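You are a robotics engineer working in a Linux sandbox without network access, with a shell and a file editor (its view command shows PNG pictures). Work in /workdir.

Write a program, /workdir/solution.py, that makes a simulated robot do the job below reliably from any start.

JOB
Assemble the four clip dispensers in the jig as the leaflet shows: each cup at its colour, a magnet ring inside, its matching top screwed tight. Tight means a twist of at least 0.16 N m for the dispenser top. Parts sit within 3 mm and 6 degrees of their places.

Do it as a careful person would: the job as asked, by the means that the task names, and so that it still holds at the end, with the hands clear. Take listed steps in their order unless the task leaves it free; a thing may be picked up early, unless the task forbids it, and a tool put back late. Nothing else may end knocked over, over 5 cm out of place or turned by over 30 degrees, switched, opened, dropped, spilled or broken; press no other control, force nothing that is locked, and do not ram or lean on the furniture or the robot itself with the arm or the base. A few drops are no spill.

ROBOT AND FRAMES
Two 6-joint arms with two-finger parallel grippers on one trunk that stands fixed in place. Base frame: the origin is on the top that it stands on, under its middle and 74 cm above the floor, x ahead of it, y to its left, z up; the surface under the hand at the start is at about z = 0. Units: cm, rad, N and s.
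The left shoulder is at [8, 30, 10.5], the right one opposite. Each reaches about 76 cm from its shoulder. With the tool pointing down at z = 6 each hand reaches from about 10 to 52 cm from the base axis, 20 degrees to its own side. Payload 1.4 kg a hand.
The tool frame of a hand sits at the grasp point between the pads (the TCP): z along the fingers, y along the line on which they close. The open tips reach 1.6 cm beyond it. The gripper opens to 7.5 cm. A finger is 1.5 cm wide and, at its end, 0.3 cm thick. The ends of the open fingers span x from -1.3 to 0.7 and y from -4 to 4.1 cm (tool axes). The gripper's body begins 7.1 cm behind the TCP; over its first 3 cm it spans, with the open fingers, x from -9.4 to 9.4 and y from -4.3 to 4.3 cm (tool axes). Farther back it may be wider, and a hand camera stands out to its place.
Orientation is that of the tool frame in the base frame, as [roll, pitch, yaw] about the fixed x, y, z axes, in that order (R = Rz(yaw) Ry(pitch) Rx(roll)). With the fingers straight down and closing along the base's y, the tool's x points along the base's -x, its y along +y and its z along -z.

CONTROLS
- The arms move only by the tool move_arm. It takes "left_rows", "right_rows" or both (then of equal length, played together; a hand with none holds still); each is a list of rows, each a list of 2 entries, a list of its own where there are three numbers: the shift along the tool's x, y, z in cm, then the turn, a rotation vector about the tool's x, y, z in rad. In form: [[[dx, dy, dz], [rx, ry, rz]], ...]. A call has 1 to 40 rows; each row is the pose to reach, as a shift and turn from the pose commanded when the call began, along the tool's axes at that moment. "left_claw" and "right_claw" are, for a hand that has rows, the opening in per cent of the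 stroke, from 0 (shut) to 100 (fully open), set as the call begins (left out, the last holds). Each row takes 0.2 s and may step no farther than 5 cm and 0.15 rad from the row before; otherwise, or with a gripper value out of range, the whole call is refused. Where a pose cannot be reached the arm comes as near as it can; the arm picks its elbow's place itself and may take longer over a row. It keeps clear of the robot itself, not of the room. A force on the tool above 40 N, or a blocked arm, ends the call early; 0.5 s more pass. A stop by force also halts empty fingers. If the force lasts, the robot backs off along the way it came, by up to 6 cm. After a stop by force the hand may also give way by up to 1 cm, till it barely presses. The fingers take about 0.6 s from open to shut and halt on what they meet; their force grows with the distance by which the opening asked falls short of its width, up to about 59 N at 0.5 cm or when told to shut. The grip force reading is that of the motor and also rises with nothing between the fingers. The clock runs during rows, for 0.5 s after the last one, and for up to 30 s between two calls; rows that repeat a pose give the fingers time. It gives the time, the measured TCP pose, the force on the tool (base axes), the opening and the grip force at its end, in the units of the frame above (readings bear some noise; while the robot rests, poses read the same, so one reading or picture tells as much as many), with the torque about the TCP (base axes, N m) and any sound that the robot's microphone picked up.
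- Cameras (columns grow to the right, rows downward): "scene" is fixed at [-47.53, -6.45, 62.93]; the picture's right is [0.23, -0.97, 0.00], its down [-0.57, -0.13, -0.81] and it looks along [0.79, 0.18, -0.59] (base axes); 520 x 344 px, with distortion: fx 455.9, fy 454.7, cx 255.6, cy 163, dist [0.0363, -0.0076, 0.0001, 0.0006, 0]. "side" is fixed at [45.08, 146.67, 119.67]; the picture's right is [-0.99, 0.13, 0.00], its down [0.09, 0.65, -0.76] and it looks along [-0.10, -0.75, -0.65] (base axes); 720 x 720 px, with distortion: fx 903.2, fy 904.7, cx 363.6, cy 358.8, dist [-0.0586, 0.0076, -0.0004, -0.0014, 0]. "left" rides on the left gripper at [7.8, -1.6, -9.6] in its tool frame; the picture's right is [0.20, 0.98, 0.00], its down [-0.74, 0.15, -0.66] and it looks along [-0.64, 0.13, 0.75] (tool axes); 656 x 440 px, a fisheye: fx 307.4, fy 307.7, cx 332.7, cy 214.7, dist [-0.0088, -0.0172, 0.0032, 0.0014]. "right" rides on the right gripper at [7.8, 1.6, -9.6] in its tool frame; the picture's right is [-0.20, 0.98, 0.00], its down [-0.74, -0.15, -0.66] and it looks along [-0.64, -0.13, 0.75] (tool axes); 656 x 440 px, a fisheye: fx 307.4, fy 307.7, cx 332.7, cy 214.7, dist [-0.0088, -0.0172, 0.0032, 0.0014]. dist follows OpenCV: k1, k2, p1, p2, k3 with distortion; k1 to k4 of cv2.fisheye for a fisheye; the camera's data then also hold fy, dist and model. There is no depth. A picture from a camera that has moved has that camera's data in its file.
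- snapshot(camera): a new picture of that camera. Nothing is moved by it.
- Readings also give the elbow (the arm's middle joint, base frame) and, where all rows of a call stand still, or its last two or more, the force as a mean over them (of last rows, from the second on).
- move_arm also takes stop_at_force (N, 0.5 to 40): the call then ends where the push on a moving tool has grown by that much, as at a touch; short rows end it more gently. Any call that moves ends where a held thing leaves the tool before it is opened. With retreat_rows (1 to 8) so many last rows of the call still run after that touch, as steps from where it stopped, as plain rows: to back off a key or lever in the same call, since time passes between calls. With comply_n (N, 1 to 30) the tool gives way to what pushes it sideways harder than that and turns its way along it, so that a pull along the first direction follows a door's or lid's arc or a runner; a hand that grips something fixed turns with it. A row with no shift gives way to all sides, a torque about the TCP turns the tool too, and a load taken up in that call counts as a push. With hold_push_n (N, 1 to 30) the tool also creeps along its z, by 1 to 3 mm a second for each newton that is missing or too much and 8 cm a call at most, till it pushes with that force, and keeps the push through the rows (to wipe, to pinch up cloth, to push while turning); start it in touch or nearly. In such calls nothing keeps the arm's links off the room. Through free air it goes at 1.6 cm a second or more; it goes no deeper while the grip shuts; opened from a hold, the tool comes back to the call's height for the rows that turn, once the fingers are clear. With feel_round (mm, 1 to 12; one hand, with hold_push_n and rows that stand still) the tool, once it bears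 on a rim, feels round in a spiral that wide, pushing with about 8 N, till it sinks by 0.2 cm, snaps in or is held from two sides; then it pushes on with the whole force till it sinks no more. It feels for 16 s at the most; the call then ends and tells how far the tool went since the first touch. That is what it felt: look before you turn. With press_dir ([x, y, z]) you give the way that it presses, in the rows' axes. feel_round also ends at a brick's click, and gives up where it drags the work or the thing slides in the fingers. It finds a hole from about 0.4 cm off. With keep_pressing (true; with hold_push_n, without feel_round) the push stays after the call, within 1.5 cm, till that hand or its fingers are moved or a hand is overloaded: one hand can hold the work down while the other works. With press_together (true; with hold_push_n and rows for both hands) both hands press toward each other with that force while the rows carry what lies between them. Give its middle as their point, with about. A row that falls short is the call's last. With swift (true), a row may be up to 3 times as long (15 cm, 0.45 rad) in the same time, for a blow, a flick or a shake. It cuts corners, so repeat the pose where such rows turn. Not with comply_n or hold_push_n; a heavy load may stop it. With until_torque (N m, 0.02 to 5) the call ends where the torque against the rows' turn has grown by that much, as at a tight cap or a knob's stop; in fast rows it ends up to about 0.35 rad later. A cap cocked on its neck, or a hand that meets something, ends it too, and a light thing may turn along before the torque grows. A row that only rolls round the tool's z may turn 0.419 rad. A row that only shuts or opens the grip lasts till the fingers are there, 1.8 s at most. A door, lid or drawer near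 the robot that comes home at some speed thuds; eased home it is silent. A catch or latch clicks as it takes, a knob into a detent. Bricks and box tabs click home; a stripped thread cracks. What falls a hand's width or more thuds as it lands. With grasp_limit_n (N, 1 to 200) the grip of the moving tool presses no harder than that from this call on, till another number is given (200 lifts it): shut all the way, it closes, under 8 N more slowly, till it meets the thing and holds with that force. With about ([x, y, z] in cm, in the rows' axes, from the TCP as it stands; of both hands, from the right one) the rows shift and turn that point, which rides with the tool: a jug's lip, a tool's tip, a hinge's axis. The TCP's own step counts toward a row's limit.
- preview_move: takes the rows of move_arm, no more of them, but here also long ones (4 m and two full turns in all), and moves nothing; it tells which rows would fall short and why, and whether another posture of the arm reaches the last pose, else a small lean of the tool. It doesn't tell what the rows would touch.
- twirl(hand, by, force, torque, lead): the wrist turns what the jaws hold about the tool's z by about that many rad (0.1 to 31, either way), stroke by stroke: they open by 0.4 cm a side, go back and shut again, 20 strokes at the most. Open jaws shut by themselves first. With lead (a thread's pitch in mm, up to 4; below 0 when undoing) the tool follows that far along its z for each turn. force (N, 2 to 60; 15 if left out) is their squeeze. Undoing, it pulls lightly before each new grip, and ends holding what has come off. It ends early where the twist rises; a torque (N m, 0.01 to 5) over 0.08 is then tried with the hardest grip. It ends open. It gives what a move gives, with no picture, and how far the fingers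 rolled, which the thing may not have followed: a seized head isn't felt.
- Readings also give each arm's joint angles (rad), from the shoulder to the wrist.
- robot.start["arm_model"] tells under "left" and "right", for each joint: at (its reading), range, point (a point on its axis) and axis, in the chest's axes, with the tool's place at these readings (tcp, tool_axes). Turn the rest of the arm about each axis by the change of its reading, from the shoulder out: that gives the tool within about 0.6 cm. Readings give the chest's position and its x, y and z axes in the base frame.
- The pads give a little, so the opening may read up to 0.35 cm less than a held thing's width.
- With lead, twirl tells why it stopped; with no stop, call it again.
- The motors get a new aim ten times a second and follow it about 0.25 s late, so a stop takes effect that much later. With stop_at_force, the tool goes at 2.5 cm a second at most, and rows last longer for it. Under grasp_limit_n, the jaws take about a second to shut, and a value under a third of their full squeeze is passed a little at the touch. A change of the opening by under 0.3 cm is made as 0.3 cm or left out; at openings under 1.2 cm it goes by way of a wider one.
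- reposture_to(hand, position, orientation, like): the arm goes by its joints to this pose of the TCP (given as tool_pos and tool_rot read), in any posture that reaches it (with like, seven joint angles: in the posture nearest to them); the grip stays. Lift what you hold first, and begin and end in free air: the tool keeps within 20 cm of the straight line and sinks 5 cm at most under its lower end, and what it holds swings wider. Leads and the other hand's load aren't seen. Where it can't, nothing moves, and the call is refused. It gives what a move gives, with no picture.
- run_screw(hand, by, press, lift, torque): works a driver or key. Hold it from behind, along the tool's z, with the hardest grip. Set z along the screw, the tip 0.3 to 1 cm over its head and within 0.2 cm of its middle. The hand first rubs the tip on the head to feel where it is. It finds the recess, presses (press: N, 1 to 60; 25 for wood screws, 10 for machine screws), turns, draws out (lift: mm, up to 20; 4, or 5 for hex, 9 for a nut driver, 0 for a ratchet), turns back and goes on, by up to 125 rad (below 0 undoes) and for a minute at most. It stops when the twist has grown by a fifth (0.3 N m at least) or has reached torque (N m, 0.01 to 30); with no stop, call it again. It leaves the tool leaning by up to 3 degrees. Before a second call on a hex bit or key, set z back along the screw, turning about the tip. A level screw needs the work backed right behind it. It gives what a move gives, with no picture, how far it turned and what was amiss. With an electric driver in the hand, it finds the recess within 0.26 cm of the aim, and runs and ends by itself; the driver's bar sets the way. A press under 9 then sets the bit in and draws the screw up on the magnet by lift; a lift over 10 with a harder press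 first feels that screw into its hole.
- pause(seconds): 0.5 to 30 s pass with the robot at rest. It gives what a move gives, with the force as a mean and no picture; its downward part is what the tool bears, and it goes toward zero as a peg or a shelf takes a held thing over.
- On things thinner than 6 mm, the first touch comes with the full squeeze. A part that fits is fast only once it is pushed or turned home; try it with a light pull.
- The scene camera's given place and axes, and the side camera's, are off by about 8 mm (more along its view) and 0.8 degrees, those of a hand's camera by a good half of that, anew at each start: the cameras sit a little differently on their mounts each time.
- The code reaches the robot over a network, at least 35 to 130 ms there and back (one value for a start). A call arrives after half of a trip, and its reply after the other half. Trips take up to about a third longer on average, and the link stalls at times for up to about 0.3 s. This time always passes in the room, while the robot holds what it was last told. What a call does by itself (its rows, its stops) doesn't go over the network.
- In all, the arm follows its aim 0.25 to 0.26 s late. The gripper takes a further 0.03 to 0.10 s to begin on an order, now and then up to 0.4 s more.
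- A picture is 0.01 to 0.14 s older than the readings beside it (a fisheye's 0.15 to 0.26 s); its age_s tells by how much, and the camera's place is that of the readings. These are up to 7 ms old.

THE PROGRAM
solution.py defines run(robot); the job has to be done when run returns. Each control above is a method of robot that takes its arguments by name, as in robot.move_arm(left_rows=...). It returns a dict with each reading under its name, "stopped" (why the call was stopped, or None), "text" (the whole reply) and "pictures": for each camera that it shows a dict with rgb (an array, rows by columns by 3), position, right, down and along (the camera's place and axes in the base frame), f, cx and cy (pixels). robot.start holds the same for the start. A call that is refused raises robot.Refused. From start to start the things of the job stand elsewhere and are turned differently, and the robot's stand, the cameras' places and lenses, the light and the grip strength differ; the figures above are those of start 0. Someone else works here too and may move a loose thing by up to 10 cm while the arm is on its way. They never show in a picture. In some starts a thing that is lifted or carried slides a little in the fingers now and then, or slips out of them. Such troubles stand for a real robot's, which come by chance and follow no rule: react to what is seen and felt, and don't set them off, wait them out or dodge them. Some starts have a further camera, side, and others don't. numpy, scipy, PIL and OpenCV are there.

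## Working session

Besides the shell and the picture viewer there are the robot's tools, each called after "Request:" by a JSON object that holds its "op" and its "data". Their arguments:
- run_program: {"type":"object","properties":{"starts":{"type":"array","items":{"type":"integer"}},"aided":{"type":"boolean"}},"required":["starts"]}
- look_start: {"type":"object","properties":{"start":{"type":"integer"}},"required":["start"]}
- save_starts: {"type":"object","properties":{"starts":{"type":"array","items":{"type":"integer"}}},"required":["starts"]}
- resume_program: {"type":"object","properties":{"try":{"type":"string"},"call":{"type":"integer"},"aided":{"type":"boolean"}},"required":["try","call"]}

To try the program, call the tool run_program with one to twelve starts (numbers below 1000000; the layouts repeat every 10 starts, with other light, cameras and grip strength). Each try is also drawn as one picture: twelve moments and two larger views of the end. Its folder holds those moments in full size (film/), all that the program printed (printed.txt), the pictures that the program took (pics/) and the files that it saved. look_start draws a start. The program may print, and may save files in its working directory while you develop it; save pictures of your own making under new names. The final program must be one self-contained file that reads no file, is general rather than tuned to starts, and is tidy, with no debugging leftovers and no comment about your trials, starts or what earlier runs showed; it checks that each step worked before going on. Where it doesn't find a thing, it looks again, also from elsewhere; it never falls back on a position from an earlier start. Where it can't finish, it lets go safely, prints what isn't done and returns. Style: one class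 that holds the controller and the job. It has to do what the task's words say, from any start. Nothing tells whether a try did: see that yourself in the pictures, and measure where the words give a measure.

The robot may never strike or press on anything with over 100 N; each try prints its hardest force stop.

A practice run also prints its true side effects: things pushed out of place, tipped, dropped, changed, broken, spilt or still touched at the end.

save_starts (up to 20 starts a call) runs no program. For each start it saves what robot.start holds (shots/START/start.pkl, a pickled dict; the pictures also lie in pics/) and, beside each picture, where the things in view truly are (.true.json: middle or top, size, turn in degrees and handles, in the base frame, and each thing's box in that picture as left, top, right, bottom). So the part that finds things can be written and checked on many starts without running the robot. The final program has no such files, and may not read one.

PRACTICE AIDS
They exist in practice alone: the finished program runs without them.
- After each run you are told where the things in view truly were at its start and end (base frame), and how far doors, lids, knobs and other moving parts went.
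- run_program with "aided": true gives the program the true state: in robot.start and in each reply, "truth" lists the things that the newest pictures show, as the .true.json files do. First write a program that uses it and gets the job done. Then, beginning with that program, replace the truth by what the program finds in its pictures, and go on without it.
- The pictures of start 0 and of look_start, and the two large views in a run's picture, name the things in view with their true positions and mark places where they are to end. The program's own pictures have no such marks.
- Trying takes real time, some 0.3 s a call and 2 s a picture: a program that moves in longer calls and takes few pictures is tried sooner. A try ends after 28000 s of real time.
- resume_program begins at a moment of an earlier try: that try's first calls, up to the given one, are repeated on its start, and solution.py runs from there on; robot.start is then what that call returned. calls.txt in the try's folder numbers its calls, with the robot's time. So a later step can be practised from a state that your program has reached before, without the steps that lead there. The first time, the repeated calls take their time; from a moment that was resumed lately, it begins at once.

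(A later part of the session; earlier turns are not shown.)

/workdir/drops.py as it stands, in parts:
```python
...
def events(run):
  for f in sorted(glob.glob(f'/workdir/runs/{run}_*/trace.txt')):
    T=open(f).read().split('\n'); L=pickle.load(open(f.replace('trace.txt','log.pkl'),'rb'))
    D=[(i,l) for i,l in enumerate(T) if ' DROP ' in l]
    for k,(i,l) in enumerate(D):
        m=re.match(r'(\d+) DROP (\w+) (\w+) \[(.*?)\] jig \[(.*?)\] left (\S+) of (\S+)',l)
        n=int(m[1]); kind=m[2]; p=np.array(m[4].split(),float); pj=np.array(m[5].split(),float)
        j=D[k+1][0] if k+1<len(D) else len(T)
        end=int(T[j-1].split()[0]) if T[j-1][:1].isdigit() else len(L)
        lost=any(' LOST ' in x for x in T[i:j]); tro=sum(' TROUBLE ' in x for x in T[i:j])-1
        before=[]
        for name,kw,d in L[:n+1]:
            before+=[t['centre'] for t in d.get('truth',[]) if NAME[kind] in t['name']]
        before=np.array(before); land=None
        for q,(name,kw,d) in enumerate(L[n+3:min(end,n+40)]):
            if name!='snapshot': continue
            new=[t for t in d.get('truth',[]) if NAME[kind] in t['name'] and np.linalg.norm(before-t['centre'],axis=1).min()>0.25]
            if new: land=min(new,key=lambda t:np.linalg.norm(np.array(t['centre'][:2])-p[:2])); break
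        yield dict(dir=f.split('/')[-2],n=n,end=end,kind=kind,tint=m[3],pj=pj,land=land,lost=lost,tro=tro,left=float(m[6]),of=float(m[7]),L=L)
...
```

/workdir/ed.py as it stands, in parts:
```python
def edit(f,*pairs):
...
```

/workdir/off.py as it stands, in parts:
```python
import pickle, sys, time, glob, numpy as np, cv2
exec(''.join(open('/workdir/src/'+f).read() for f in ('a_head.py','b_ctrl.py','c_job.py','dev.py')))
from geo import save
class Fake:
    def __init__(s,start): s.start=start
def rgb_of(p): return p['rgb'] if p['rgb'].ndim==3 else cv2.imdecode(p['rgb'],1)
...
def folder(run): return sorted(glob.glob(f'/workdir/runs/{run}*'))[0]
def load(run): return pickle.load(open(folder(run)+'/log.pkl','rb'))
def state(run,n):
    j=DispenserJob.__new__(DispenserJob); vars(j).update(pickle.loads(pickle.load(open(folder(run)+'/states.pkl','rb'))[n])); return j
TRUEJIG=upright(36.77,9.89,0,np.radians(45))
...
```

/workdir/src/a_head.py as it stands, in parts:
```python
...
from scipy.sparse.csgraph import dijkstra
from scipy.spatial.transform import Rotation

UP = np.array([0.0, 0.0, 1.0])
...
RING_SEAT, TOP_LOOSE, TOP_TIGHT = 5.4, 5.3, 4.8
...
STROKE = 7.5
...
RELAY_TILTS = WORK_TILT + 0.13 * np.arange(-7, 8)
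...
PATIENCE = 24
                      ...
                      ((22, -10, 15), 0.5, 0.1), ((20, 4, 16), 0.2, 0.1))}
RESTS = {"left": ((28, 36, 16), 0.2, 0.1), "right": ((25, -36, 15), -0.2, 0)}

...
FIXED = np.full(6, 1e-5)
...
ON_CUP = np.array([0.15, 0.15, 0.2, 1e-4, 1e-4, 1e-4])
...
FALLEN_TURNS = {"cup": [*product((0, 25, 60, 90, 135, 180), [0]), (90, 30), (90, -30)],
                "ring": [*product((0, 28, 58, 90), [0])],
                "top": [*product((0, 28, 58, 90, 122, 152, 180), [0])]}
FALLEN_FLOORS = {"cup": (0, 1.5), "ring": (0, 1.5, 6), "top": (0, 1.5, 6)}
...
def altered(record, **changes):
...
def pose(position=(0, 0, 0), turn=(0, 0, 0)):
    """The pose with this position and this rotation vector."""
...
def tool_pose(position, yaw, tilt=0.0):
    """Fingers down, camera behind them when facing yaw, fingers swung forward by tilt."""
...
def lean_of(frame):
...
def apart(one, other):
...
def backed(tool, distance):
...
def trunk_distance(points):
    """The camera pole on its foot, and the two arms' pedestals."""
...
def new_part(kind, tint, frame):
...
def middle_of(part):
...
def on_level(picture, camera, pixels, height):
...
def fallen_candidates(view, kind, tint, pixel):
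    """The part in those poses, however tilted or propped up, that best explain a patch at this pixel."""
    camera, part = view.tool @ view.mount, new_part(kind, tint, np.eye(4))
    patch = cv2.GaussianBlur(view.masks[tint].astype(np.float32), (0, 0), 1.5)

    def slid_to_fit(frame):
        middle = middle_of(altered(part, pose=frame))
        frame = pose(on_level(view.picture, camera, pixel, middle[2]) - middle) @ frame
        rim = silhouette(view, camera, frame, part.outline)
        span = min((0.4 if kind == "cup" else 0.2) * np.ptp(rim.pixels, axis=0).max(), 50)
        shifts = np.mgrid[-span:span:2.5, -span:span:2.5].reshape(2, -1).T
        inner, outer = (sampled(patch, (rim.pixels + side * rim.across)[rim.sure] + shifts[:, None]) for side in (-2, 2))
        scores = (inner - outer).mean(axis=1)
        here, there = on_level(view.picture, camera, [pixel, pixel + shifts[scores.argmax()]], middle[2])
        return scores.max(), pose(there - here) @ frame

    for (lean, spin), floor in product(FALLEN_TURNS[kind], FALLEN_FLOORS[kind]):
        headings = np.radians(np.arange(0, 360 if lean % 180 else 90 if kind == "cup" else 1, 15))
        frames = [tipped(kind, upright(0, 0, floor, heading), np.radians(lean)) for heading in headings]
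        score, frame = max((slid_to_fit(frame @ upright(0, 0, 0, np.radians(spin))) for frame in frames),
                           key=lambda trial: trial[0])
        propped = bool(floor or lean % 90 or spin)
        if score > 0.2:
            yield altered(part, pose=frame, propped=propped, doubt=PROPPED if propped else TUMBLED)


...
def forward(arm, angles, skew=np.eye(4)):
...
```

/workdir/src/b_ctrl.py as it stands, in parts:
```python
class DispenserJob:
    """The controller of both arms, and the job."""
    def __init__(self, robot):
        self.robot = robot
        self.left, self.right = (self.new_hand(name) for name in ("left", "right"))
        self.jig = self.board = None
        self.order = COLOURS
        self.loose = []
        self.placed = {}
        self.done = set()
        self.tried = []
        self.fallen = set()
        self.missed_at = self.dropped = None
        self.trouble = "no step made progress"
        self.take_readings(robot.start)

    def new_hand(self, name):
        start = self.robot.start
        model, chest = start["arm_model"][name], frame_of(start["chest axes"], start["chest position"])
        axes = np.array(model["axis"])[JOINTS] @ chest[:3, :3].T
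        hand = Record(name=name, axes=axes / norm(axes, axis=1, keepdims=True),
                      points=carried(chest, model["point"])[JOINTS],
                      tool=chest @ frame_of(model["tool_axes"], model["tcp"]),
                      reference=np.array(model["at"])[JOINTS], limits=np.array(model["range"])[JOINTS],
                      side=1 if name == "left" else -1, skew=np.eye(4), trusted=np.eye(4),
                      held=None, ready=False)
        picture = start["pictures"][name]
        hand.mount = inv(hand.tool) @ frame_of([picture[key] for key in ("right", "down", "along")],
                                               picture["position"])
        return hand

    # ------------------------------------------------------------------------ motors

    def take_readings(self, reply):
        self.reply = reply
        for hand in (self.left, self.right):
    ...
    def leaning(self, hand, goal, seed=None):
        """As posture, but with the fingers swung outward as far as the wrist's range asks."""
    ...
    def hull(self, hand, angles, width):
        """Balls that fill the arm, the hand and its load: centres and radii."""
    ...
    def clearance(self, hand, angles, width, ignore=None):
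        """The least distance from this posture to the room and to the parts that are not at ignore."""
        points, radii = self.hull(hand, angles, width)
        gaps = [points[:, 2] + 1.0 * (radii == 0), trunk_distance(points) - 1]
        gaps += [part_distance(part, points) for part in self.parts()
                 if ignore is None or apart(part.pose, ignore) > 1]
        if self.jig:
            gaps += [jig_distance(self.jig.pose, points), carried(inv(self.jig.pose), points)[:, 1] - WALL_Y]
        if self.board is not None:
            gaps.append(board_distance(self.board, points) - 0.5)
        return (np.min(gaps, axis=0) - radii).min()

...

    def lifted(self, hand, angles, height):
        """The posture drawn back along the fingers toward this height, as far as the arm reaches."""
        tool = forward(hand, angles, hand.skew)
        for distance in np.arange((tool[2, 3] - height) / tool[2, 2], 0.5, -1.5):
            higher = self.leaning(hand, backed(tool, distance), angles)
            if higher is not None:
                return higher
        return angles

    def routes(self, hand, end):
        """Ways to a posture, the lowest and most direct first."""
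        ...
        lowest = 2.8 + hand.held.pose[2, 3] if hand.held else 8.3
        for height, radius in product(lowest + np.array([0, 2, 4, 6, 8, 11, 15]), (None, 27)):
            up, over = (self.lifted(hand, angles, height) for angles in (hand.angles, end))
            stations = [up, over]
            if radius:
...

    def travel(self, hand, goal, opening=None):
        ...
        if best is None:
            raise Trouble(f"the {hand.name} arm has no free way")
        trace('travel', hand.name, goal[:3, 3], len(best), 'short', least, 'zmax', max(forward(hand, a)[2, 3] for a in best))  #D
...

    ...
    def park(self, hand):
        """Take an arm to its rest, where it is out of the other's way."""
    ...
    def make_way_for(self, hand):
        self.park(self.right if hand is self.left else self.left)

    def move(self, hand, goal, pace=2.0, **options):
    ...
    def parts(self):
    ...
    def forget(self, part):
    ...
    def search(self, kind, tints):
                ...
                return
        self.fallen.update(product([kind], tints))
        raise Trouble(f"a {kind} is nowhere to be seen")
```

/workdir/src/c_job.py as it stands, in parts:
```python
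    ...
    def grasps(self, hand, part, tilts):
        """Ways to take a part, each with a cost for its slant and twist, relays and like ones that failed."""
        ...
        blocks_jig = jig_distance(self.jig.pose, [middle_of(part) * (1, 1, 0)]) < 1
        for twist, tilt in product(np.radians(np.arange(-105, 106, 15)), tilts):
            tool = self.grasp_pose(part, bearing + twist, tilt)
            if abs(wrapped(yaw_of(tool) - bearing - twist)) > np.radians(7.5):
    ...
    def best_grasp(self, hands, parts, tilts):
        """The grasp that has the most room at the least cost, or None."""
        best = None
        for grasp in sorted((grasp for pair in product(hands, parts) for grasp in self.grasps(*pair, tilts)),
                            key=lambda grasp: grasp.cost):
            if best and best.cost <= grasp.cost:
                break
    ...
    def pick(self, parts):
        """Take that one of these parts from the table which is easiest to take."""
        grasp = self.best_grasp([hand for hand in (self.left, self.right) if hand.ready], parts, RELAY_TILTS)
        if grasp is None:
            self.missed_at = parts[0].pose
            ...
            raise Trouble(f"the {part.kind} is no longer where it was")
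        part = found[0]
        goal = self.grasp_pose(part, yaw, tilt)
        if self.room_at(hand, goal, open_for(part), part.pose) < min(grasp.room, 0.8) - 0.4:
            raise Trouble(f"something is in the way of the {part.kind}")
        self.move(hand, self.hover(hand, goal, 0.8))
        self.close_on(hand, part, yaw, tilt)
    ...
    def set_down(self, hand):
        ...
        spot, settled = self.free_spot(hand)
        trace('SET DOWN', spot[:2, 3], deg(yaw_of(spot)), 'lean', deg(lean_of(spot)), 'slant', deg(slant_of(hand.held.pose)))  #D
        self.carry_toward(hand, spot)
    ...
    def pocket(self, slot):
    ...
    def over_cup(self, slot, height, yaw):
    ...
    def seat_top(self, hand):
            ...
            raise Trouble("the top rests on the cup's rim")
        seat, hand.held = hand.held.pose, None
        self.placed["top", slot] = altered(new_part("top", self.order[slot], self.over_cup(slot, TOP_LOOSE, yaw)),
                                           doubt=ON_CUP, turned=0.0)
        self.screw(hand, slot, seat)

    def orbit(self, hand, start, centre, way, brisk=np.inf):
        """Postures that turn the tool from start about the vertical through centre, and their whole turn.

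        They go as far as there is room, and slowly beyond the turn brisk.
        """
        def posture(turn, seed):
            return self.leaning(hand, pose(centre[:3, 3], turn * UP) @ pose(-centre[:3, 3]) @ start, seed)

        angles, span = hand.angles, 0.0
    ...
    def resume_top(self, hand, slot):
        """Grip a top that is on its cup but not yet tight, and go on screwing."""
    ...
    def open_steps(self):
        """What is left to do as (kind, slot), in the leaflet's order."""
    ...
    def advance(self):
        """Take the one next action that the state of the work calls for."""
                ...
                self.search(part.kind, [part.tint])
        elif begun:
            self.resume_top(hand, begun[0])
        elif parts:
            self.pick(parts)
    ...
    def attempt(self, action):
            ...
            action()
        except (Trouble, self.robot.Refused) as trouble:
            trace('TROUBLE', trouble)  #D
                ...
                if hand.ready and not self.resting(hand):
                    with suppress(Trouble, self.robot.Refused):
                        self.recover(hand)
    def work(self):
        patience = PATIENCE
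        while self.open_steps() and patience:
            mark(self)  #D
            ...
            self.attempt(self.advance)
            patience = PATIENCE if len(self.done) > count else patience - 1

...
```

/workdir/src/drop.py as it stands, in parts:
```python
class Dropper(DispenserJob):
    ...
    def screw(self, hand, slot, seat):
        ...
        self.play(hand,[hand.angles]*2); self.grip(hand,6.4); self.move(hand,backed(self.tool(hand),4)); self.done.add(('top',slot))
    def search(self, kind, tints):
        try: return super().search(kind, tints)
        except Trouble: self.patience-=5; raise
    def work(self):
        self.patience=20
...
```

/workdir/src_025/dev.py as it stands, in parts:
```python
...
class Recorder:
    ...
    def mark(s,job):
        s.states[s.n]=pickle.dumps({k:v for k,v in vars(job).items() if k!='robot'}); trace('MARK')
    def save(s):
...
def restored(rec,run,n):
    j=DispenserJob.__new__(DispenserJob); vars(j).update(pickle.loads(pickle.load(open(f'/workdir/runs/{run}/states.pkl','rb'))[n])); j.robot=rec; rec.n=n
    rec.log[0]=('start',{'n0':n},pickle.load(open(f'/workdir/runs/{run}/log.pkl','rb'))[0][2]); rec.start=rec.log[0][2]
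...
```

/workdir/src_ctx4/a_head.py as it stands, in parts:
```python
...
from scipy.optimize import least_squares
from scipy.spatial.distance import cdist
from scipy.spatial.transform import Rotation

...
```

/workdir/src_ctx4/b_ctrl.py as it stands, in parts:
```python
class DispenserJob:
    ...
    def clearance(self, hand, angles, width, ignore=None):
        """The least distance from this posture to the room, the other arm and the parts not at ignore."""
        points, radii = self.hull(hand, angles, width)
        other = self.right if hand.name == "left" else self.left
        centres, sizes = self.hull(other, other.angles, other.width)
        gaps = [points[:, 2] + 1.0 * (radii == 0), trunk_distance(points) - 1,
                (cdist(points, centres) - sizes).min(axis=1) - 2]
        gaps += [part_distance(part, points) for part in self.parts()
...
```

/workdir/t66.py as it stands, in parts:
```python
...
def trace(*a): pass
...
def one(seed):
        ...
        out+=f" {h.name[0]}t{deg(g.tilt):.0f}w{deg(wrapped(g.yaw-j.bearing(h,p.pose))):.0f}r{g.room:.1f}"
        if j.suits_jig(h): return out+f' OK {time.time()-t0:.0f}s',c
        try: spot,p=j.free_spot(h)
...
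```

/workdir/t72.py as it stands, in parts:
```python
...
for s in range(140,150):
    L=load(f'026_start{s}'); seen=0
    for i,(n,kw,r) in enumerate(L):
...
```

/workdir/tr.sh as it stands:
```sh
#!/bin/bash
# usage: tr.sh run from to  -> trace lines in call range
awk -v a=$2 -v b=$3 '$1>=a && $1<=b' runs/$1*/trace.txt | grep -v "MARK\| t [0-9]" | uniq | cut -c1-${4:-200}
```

```bash
cd /workdir && cp -r src src_026 && PYTHONPATH=. python3 - <<'E'
from ed import edit
edit('a_head.py',
'"right": ((25, -36, 15), -0.2, 0)}','"right": ((18, -38, 16), -0.3, 0.15)}',
'from scipy.spatial.transform','from scipy.spatial.distance import cdist\nfrom scipy.spatial.transform',
'''        span = min((0.4 if kind == "cup" else 0.2) * np.ptp(rim.pixels, axis=0).max(), 50)
''','''        span = np.clip((0.4 if kind == "cup" else 0.2) * np.ptp(rim.pixels, axis=0).max(), 3, 50)
''',
'''    for (lean, spin), floor in product(FALLEN_TURNS[kind], FALLEN_FLOORS[kind]):
''','''    floors = [floor for floor in FALLEN_FLOORS[kind]
              if 8 < norm(on_level(view.picture, camera, pixel, floor + 2) - camera[:3, 3]) < 36]
    for (lean, spin), floor in product(FALLEN_TURNS[kind], floors):
''')
edit('b_ctrl.py',
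'''                                               picture["position"])
        return hand
''','''                                               picture["position"])
        hand.parked = self.hull(hand, self.leaning(hand, tool_pose(*RESTS[name])), STROKE)
        return hand

    def other(self, hand):
        return self.right if hand.name == "left" else self.left
''',
'''        """The least distance from this posture to the room and to the parts that are not at ignore."""
        points, radii = self.hull(hand, angles, width)
        gaps = [points[:, 2] + 1.0 * (radii == 0), trunk_distance(points) - 1]
''','''        """The least distance from this posture to the room, the other arm and the parts not at ignore."""
        points, radii = self.hull(hand, angles, width)
        centres, sizes = self.other(hand).parked
        gaps = [points[:, 2] + 1.0 * (radii == 0), trunk_distance(points) - 1,
                (cdist(points, centres) - sizes).min(axis=1) - 3]
''',
'''    def lifted(self, hand, angles, height):
        """The posture drawn back along the fingers toward this height, as far as the arm reaches."""
        tool = forward(hand, angles, hand.skew)
        for distance in np.arange((tool[2, 3] - height) / tool[2, 2], 0.5, -1.5):
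            higher = self.leaning(hand, backed(tool, distance), angles)
''','''    def lifted(self, hand, angles, height, plumb):
        """The posture taken toward this height, plumb or along the fingers, as far as the arm reaches."""
        tool = forward(hand, angles, hand.skew)
        way = UP if plumb else -tool[:3, 2]
        for distance in np.arange((height - tool[2, 3]) / way[2], 0.5, -1.5):
            higher = self.leaning(hand, pose(distance * way) @ tool, angles)
''',
'''        for height, radius in product(lowest + np.array([0, 2, 4, 6, 8, 11, 15]), (None, 27)):
            up, over = (self.lifted(hand, angles, height) for angles in (hand.angles, end))
''','''        for plumb, height, radius in product((False, True), lowest + np.array([0, 2, 4, 6, 8, 11, 15]), (None, 27)):
            up, over = (self.lifted(hand, angles, height, plumb) for angles in (hand.angles, end))
''',
'''        self.park(self.right if hand is self.left else self.left)
''','''        self.park(self.other(hand))
''')
E
cat >> off.py <<'E'
_state=state
def state(run,n):
    j=_state(run,n)
    for k,v in dict(fallen=set(),dropped=None).items(): vars(j).setdefault(k,v)
    for h in (j.left,j.right):
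        if not hasattr(h,'parked'): h.parked=j.hull(altered(h,held=None),j.leaning(h,tool_pose(*RESTS[h.name])),STROKE)
    return j
E
sed -i 's/j=DispenserJob.__new__(DispenserJob); vars(j).update(pickle.loads(pickle.load(open(folder(run)/j=DispenserJob.__new__(DispenserJob); vars(j).update(pickle.loads(pickle.load(open(folder(run)/' off.py
cat > t74.py <<'E'
# re-plan the actions that had "no free way"
from off import *
import off,re
off.trace=lambda *a: out.append(' '.join(f'{x:.1f}' if isinstance(x,float) else str(x) for x in a)) if a[0] in('travel','PICK','SET DOWN') else None
DispenserJob.barred=lambda *a: False
class Done(Exception): pass
def follow(self,hand,path,*a,**k): hand.angles=path[-1]
def look(self,hand): raise Done
DispenserJob.follow=follow; DispenserJob.look=look
np.set_printoptions(precision=0)
for s in range(140,150):
    run=f'026_start{s}'; T=open(folder(run)+'/trace.txt').read().split('\n'); S=pickle.load(open(folder(run)+'/states.pkl','rb')); seen=set()
    for i,l in enumerate(T):
        if 'no free way' in l:
            n=int([x for x in T[:i] if 'MARK' in x][-1].split()[0])
            if n in seen or len(seen)>3: continue
            seen.add(n); j=state(run,n); j.tried=[]; out=[]; t0=time.time()
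            try: j.advance()
            except Done: out.append('OK')
            except Trouble as e: out.append('!! '+str(e))
            print(s,n,' | '.join(o.replace('travel ','') for o in out)[:215],f'{time.time()-t0:.0f}s')
E
python3 t74.py
```

```text
140 262 PICK left cup green [33. 37.] yaw 13.9 tilt 6.9 room 3.1 cost 0.0 | right [ 18. -38.  16.] 8 short -0.2 zmax 15.8 | left [32. 37.  9.] 20 short -0.1 zmax 8.7 | OK 1s
143 392 PICK left cup red [41. 31.] yaw 35.6 tilt 44.1 room 1.2 cost 7.4 | right [ 18. -38.  16.] 8 short -0.2 zmax 15.6 | left [35. 26.  6.] 16 short -0.2 zmax 8.0 | OK 0s
143 393 PICK left cup red [41. 31.] yaw 35.6 tilt 44.1 room 1.2 cost 7.4 | right [ 18. -38.  16.] 8 short -0.2 zmax 15.6 | left [35. 26.  6.] 22 short -0.2 zmax 15.9 | OK 0s
143 465 PICK right cup red [40. 34.] yaw 66.6 tilt 51.6 room 1.1 cost 8.4 | left [28. 36. 16.] 32 short -0.2 zmax 16.7 | !! the right arm has no free way 2s
143 466 PICK left ring black [18.  3.] yaw -65.6 tilt 6.9 room 1.3 cost 0.0 | right [ 18. -38.  16.] 8 short -0.2 zmax 15.6 | left [18.  3.  7.] 26 short -1.9 zmax 16.7 | OK 0s
144 228 PICK left cup yellow [19.  9.] yaw -18.0 tilt 44.1 room 1.2 cost 6.1 | right [ 18. -38.  16.] 33 short -0.2 zmax 16.6 | left [12. 11.  6.] 34 short -0.1 zmax 15.9 | OK 2s
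145 583 PICK right top yellow [16.  9.] yaw 85.6 tilt 44.1 room 1.9 cost 5.4 | left [28. 36. 16.] 37 short 0.4 zmax 15.9 | right [15.  3.  7.] 29 short -0.2 zmax 15.4 | OK 3s
146 336 PICK left cup green [35. 33.] yaw 8.1 tilt 6.9 room 3.1 cost 0.0 | right [ 18. -38.  16.] 8 short -0.2 zmax 15.8 | left [34. 33.  9.] 18 short -0.1 zmax 8.3 | OK 1s
146 660 PICK right ring black [-21. -12.] yaw -138.2 tilt -22.9 room 1.8 cost 3.4 | left [28. 36. 16.] 28 short -0.2 zmax 16.3 | !! the right arm has no free way 2s
146 661 PICK right ring black [-21. -12.] yaw -138.2 tilt -22.9 room 1.8 cost 3.4 | !! the right arm has no free way 2s
146 662 PICK right ring black [-21. -12.] yaw -138.2 tilt -22.9 room 1.8 cost 3.4 | !! the right arm has no free way 2s
147 228 PICK right cup yellow [20.  9.] yaw 132.2 tilt 36.7 room 1.2 cost 14.7 | left [28. 36. 16.] 20 short -0.2 zmax 16.1 | right [24.  5.  6.] 40 short -0.2 zmax 23.1 | OK 2s
147 298 PICK right cup yellow [25. 12.] yaw 3.1 tilt 44.1 room 1.2 cost 8.5 | left [28. 36. 16.] 30 short -0.2 zmax 15.9 | right [18.  9.  7.] 40 short -0.1 zmax 19.3 | OK 3s
147 314 PICK left cup yellow [25. 10.] yaw -0.6 tilt 44.1 room 1.5 cost 5.8 | right [ 18. -38.  16.] 8 short -0.2 zmax 16.0 | left [17. 10.  6.] 15 short -0.1 zmax 10.5 | OK 0s
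147 334 PICK right cup yellow [25. 12.] yaw 18.9 tilt 36.7 room 1.4 cost 6.3 | left [28. 36. 16.] 32 short -0.1 zmax 15.9 | right [18. 10.  6.] 44 short 0.1 zmax 23.2 | OK 4s
148 177 PICK left cup red [38. 27.] yaw -15.8 tilt 44.1 room 1.5 cost 5.5 | right [ 18. -38.  16.] 8 short -0.2 zmax 16.0 | left [31. 29.  6.] 14 short -0.2 zmax 8.4 | OK 1s
149 199 PICK left cup green [32. 13.] yaw -29.6 tilt 44.1 room 0.9 cost 6.4 | right [ 18. -38.  16.] 8 short -0.2 zmax 16.0 | left [26. 16.  6.] 18 short -0.2 zmax 8.8 | OK 1s
149 269 PICK left cup yellow [25. 11.] yaw 18.2 tilt 21.8 room 0.8 cost 10.1 | right [ 18. -38.  16.] 8 short -0.2 zmax 16.0 | left [19. 11.  7.] 25 short 0.5 zmax 13.2 | OK 4s
149 299 PICK right cup yellow [26.  9.] yaw 13.1 tilt 36.7 room 1.4 cost 5.6 | left [28. 36. 16.] 26 short -0.8 zmax 16.6 | right [19.  7.  7.] 40 short -0.1 zmax 19.2 | OK 2s
```

```bash
cd /workdir && PYTHONPATH=. python3 - <<'E'
from ed import edit
edit('b_ctrl.py',
'''        self.trouble = "no step made progress"
''','''        self.patience, self.trouble = PATIENCE, "no step made progress"
''',
'''        self.fallen.update(product([kind], tints))
''','''        self.fallen.update(product([kind], tints))
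        self.patience -= 4
''')
edit('c_job.py',
'''        for twist, tilt in product(np.radians(np.arange(-105, 106, 15)), tilts):
''','''        for twist, tilt in product(np.radians(np.arange(-105, 106, 15)), tilts):
''',
'''        for grasp in sorted((grasp for pair in product(hands, parts) for grasp in self.grasps(*pair, tilts)),
                            key=lambda grasp: grasp.cost):
''','''        pairs = [(hand, part) for hand, part in product(hands, parts) if hand.side * part.pose[1, 3] > -25]
        for grasp in sorted((grasp for pair in pairs for grasp in self.grasps(*pair, tilts)),
                            key=lambda grasp: grasp.cost):
''',
'''        """Take that one of these parts from the table which is easiest to take."""
        grasp = self.best_grasp([hand for hand in (self.left, self.right) if hand.ready], parts, RELAY_TILTS)
''','''        """Take that one of these parts which is easiest to take, or else a part that hems them in."""
        hands = [hand for hand in (self.left, self.right) if hand.ready]
        neighbours = [other for other in self.loose
                      if other.kind != parts[0].kind and norm(middle_of(other) - middle_of(parts[0])) < 7.5]
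        grasp = self.best_grasp(hands, parts, RELAY_TILTS) or self.best_grasp(hands, neighbours, RELAY_TILTS)
''',
'''        part = found[0]
        goal =''','''        part = found[0]
        if lean_of(part.pose) > 0.1:
            # From close by, too little of a fallen part is seen to tell how it is turned.
            part.doubt = np.r_[part.doubt[:3], FIXED[3:]]
        goal =''',
'''        seat, hand.held = hand.held.pose, None
        self.placed["top", slot] = altered(new_part("top", self.order[slot], self.over_cup(slot, TOP_LOOSE, yaw)),
                                           doubt=ON_CUP, turned=0.0)
        self.screw(hand, slot, seat)
''','''        seat, hand.held = hand.held.pose, None
        self.note_top(slot)
        self.screw(hand, slot, seat)

    def note_top(self, slot):
        self.placed["top", slot] = altered(new_part("top", self.order[slot], self.over_cup(slot, TOP_LOOSE, 0)),
                                           doubt=ON_CUP, turned=0.0)

    def landed(self, part):
        """Whether this is a top that has fallen squarely onto its cup, which would come along if it were lifted."""
        return (part.kind == "top" and lean_of(part.pose) < 0.1
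                and apart(part.pose, self.pocket(self.order.index(part.tint))) < 0.7)
''',
'''        elif begun:
            self.resume_top(hand, begun[0])
''','''        elif any(map(self.landed, parts)):
            part = next(filter(self.landed, parts))
            self.forget(part)
            self.note_top(self.order.index(part.tint))
        elif begun:
            self.resume_top(hand, begun[0])
''',
'''        except (Trouble, self.robot.Refused) as trouble:''','''        except self.setbacks as trouble:''',
'''                    with suppress(Trouble, self.robot.Refused):''','''                    with suppress(*self.setbacks):''',
'''        patience = PATIENCE
        while self.open_steps() and patience:''','''        while self.open_steps() and self.patience > 0:''',
'''            patience = PATIENCE if len(self.done) > count else patience - 1''','''            self.patience = PATIENCE if len(self.done) > count else self.patience - 1''')
edit('b_ctrl.py','''        self.robot = robot
''','''        self.robot = robot
        self.setbacks = (Trouble, robot.Refused, ValueError)
''')
edit('dev.py',"if k!='robot'","if k not in ('robot','setbacks')","j.robot=rec; rec.n=n","j.robot=rec; j.setbacks=(Trouble,rec.Refused,ValueError); rec.n=n")
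edit('drop.py',"""    def search(self, kind, tints):
        try: return super().search(kind, tints)
        except Trouble: self.patience-=5; raise
""","")
E
sed -i 's/for k,v in dict(fallen=set(),dropped=None)/for k,v in dict(fallen=set(),dropped=None,patience=24,setbacks=(Trouble,))/; s/    def __init__(s,start): s.start=start/    def __init__(s,start): s.start=start; s.Refused=KeyError/' off.py
python3 t43.py
```

```text
0 cl[55 44] t14 w18 r3.0>[47 40]0s|cl[58 16] t22 w-19 r1.0>[47 34]0s|tl[  9 -18] t29 w-15 r1.2>[ 14 -10]0s| 1.8
1 cl[55 16] t14 w-41 r3.0>[47 34]0s|cl[64 37] t37 w19 r2.9>[47 37]0s|tr[ 25 -17] t7 w-0 r1.4>[ 17 -10]0s| 1.3
2 cl[54 44] t14 w45 r3.0>[47 40]0s|cl[64 27] t52 w-56 r0.9>[47 37]0s|tr[ 25 -22] t7 w-0 r1.4>[ 17 -10]0s| 1.3
3 cl[55 30] t14 w26 r2.8>[47 34]0s|cl[57 44] t22 w18 r2.9>[47 40]0s|cl[71 23] t52 w-25 r0.8>[47 34]0s|tl[7 9] t7 w90 r1.0>[13  8]0s|tl[ 26 -19] t22 w0 r1.2>[ 17 -10]0s|tl[ 10 -17] t22 w-15 r1.2>[ 14 -10]0s| 2.5
4 cl[59 20] t22 w39 r2.9>[47 37]0s|tr[ 17 -21] t7 w-45 r1.4>[ 17 -10]0s|tr[10  2] t-15 w-15 r1.4>[14  7]0s| 1.8
5 cl[56 42] t14 w-8 r3.0>[47 40]0s|cl[62 25] t29 w-38 r2.9>[47 40]0s|tr[ 28 -18] t14 w0 r1.3>[18 -8]0s| 1.3
6 cl[55 28] t14 w12 r3.0>[47 34]0s|cl[58 40] t22 w-7 r2.9>[47 40]0s|cl[65 32] t44 w-44 r2.6>[47 34]0s|tl[ 6 10] t7 w90 r1.0>[13  8]0s|tr[ 20 -26] t7 w-45 r1.4>[ 17 -10]0s| 1.2
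7 cl[65 34] t37 w-13 r2.9>[47 34]0s|tr[ 16 -18] t7 w-45 r1.4>[ 17 -10]0s| 1.4
8 cl[57 27] t14 w17 r2.8>[47 37]0s|cl[65 37] t37 w14 r2.9>[47 37]0s|tl[ 8 -7] t7 w90 r0.5>[14 -7]0s|tl[ 10 -18] t29 w-15 r1.2>[ 14 -10]0s| 2.6
9 cl[56 24] t14 w-23 r1.5>[47 34]0s|cl[63 36] t29 w24 r2.9>[47 37]0s|tr[ 18 -22] t7 w-45 r1.4>[ 17 -10]0s| 1.6
```

```bash
cd /workdir && for a in "143 320 470" "147 160 345"; do set -- $a; echo "== $1"; ./tr.sh 026_start$1 $2 $3 140 | grep "PICK\|TROUBLE\|DROP\|SET DOWN\|OVER\| placed\| new \|closed" | sed 's/\[(.*//; s/room.*//; s/  */ /g'; done | head -120
```

```text
== 143
320 OVER cup red 0.00
321 DROP cup red [44.12 26.85 4.79] jig [16.56 6.75 4.79] left 8.03 of 20.90
324 TROUBLE test drop
329 new cup red [41.8 25.67] 170.49 z 2.55 lean 77.35 66 0.66 []
329 PICK left cup red [41.8 25.67] yaw -9.51 tilt 44.12 
347 TROUBLE the cup is not between the fingers
352 PICK left cup red [41.83 29.11] yaw 22.53 tilt 44.12 
358 TROUBLE the cup is not between the fingers
363 PICK left cup red [41.64 29.98] yaw 31.87 tilt 44.12 
387 TROUBLE the left hand does not line up
392 PICK right cup red [40.68 31.25] yaw 35.56 tilt 44.12 
393 TROUBLE the right arm has no free way
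393 PICK right cup red [40.68 31.25] yaw 35.56 tilt 44.12 
393 TROUBLE the right arm has no free way
393 PICK left cup red [40.68 31.25] yaw 35.56 tilt 44.12 
414 TROUBLE the cup is not between the fingers
420 PICK left cup red [39.5 33.36] yaw 29.29 tilt 44.12 
436 TROUBLE the left arm does not reach
441 PICK left cup red [38.85 33.76] yaw -92.14 tilt -30.37 
444 TROUBLE the cup is no longer where it was
447 new cup red [40.58 32.98] -120.87 z 3.04 lean 93.51 52 0.65 []
447 PICK left cup red [40.58 32.98] yaw 59.13 tilt 44.12 
460 TROUBLE the left arm does not reach
465 PICK right cup red [39.98 33.6 ] yaw 66.59 tilt 51.57 
466 TROUBLE the right arm has no free way
466 PICK right cup red [39.98 33.6 ] yaw 66.59 tilt 51.57 
466 TROUBLE the right arm has no free way
466 PICK right cup red [39.98 33.6 ] yaw 66.59 tilt 51.57 
466 TROUBLE the right arm has no free way
466 PICK left ring black [18.41 2.63] yaw -65.60 tilt 6.88 
== 147
162 new cup yellow [20.14 8.64] -52.97 z 5.76 lean 131.99 48 0.71 
169 closed 5.43 28.60
169 TROUBLE the fingers missed the cup
174 PICK left cup green [34.98 8.21] yaw -135.45 tilt -45.26 
176 new cup yellow [20.41 8.66] 130.35 z 2.34 lean 92.43 64 0.68 
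183 closed 5.46 27.80
183 TROUBLE the fingers missed the cup
188 PICK right cup green [34.98 8.21] yaw 44.54 tilt 51.57 
199 closed 4.37 25.90
201 SET DOWN [18.62 -8.02] 60.11 lean 0.00 slant -18.24
207 PICK left cup green [18.59 -8.16] yaw -47.59 tilt 6.88 
215 closed 4.34 27.70
217 OVER cup green 0.00
228 placed True 57/0.93 [ 0.02 0.04 0. -0. -0. -0. ]
228 PICK right cup yellow [20.49 8.68] yaw 132.19 tilt 36.67 
229 TROUBLE the right arm has no free way
229 PICK left cup yellow [20.49 8.68] yaw -47.81 tilt -22.92 
231 TROUBLE the cup is no longer where it was
234 new cup yellow [20.43 8.74] 130.42 z 2.89 lean 90.77 59 0.80 []
236 PICK left cup yellow [20.43 8.74] yaw -49.58 tilt 14.32 
243 closed 4.34 27.70
246 SET DOWN [20.05 13.2 ] 39.96 lean 20.05 slant -74.71
252 PICK left cup yellow [20.62 13.04] yaw -40.89 tilt 6.88 
259 closed 4.34 26.10
261 OVER cup yellow 0.00
262 DROP cup yellow [24.48 4.81 4.05] jig [-12.79 4.94 4.05] left 4.62 of 17.57
265 TROUBLE test drop
270 new cup yellow [24.15 8.89] 174.67 z 2.73 lean 92.91 55 0.60 []
272 PICK left cup yellow [24.15 8.89] yaw -5.33 tilt 44.12 
293 closed 5.20 22.40
293 TROUBLE the fingers missed the cup
300 PICK right cup yellow [24.74 11.93] yaw 3.10 tilt 44.12 
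300 TROUBLE the left arm has no free way
307 PICK left cup yellow [24.81 12.14] yaw 4.11 tilt 36.67 
309 TROUBLE the cup is no longer where it was
314 new cup yellow [24.87 10.43] 179.36 z 2.44 lean 91.78 91 0.89 []
314 PICK right cup yellow [24.87 10.43] yaw -0.64 tilt 44.12 
315 TROUBLE the right arm has no free way
315 PICK left cup yellow [24.87 10.43] yaw -0.64 tilt 44.12 
329 TROUBLE the cup is not between the fingers
336 PICK right cup yellow [24.96 12.28] yaw 18.92 tilt 36.67 
336 TROUBLE the left arm has no free way
343 PICK left cup yellow [24.74 11.96] yaw 13.83 tilt 36.67 
```

```bash
cd /workdir
./mk drop && echo built
```

```text
built
```

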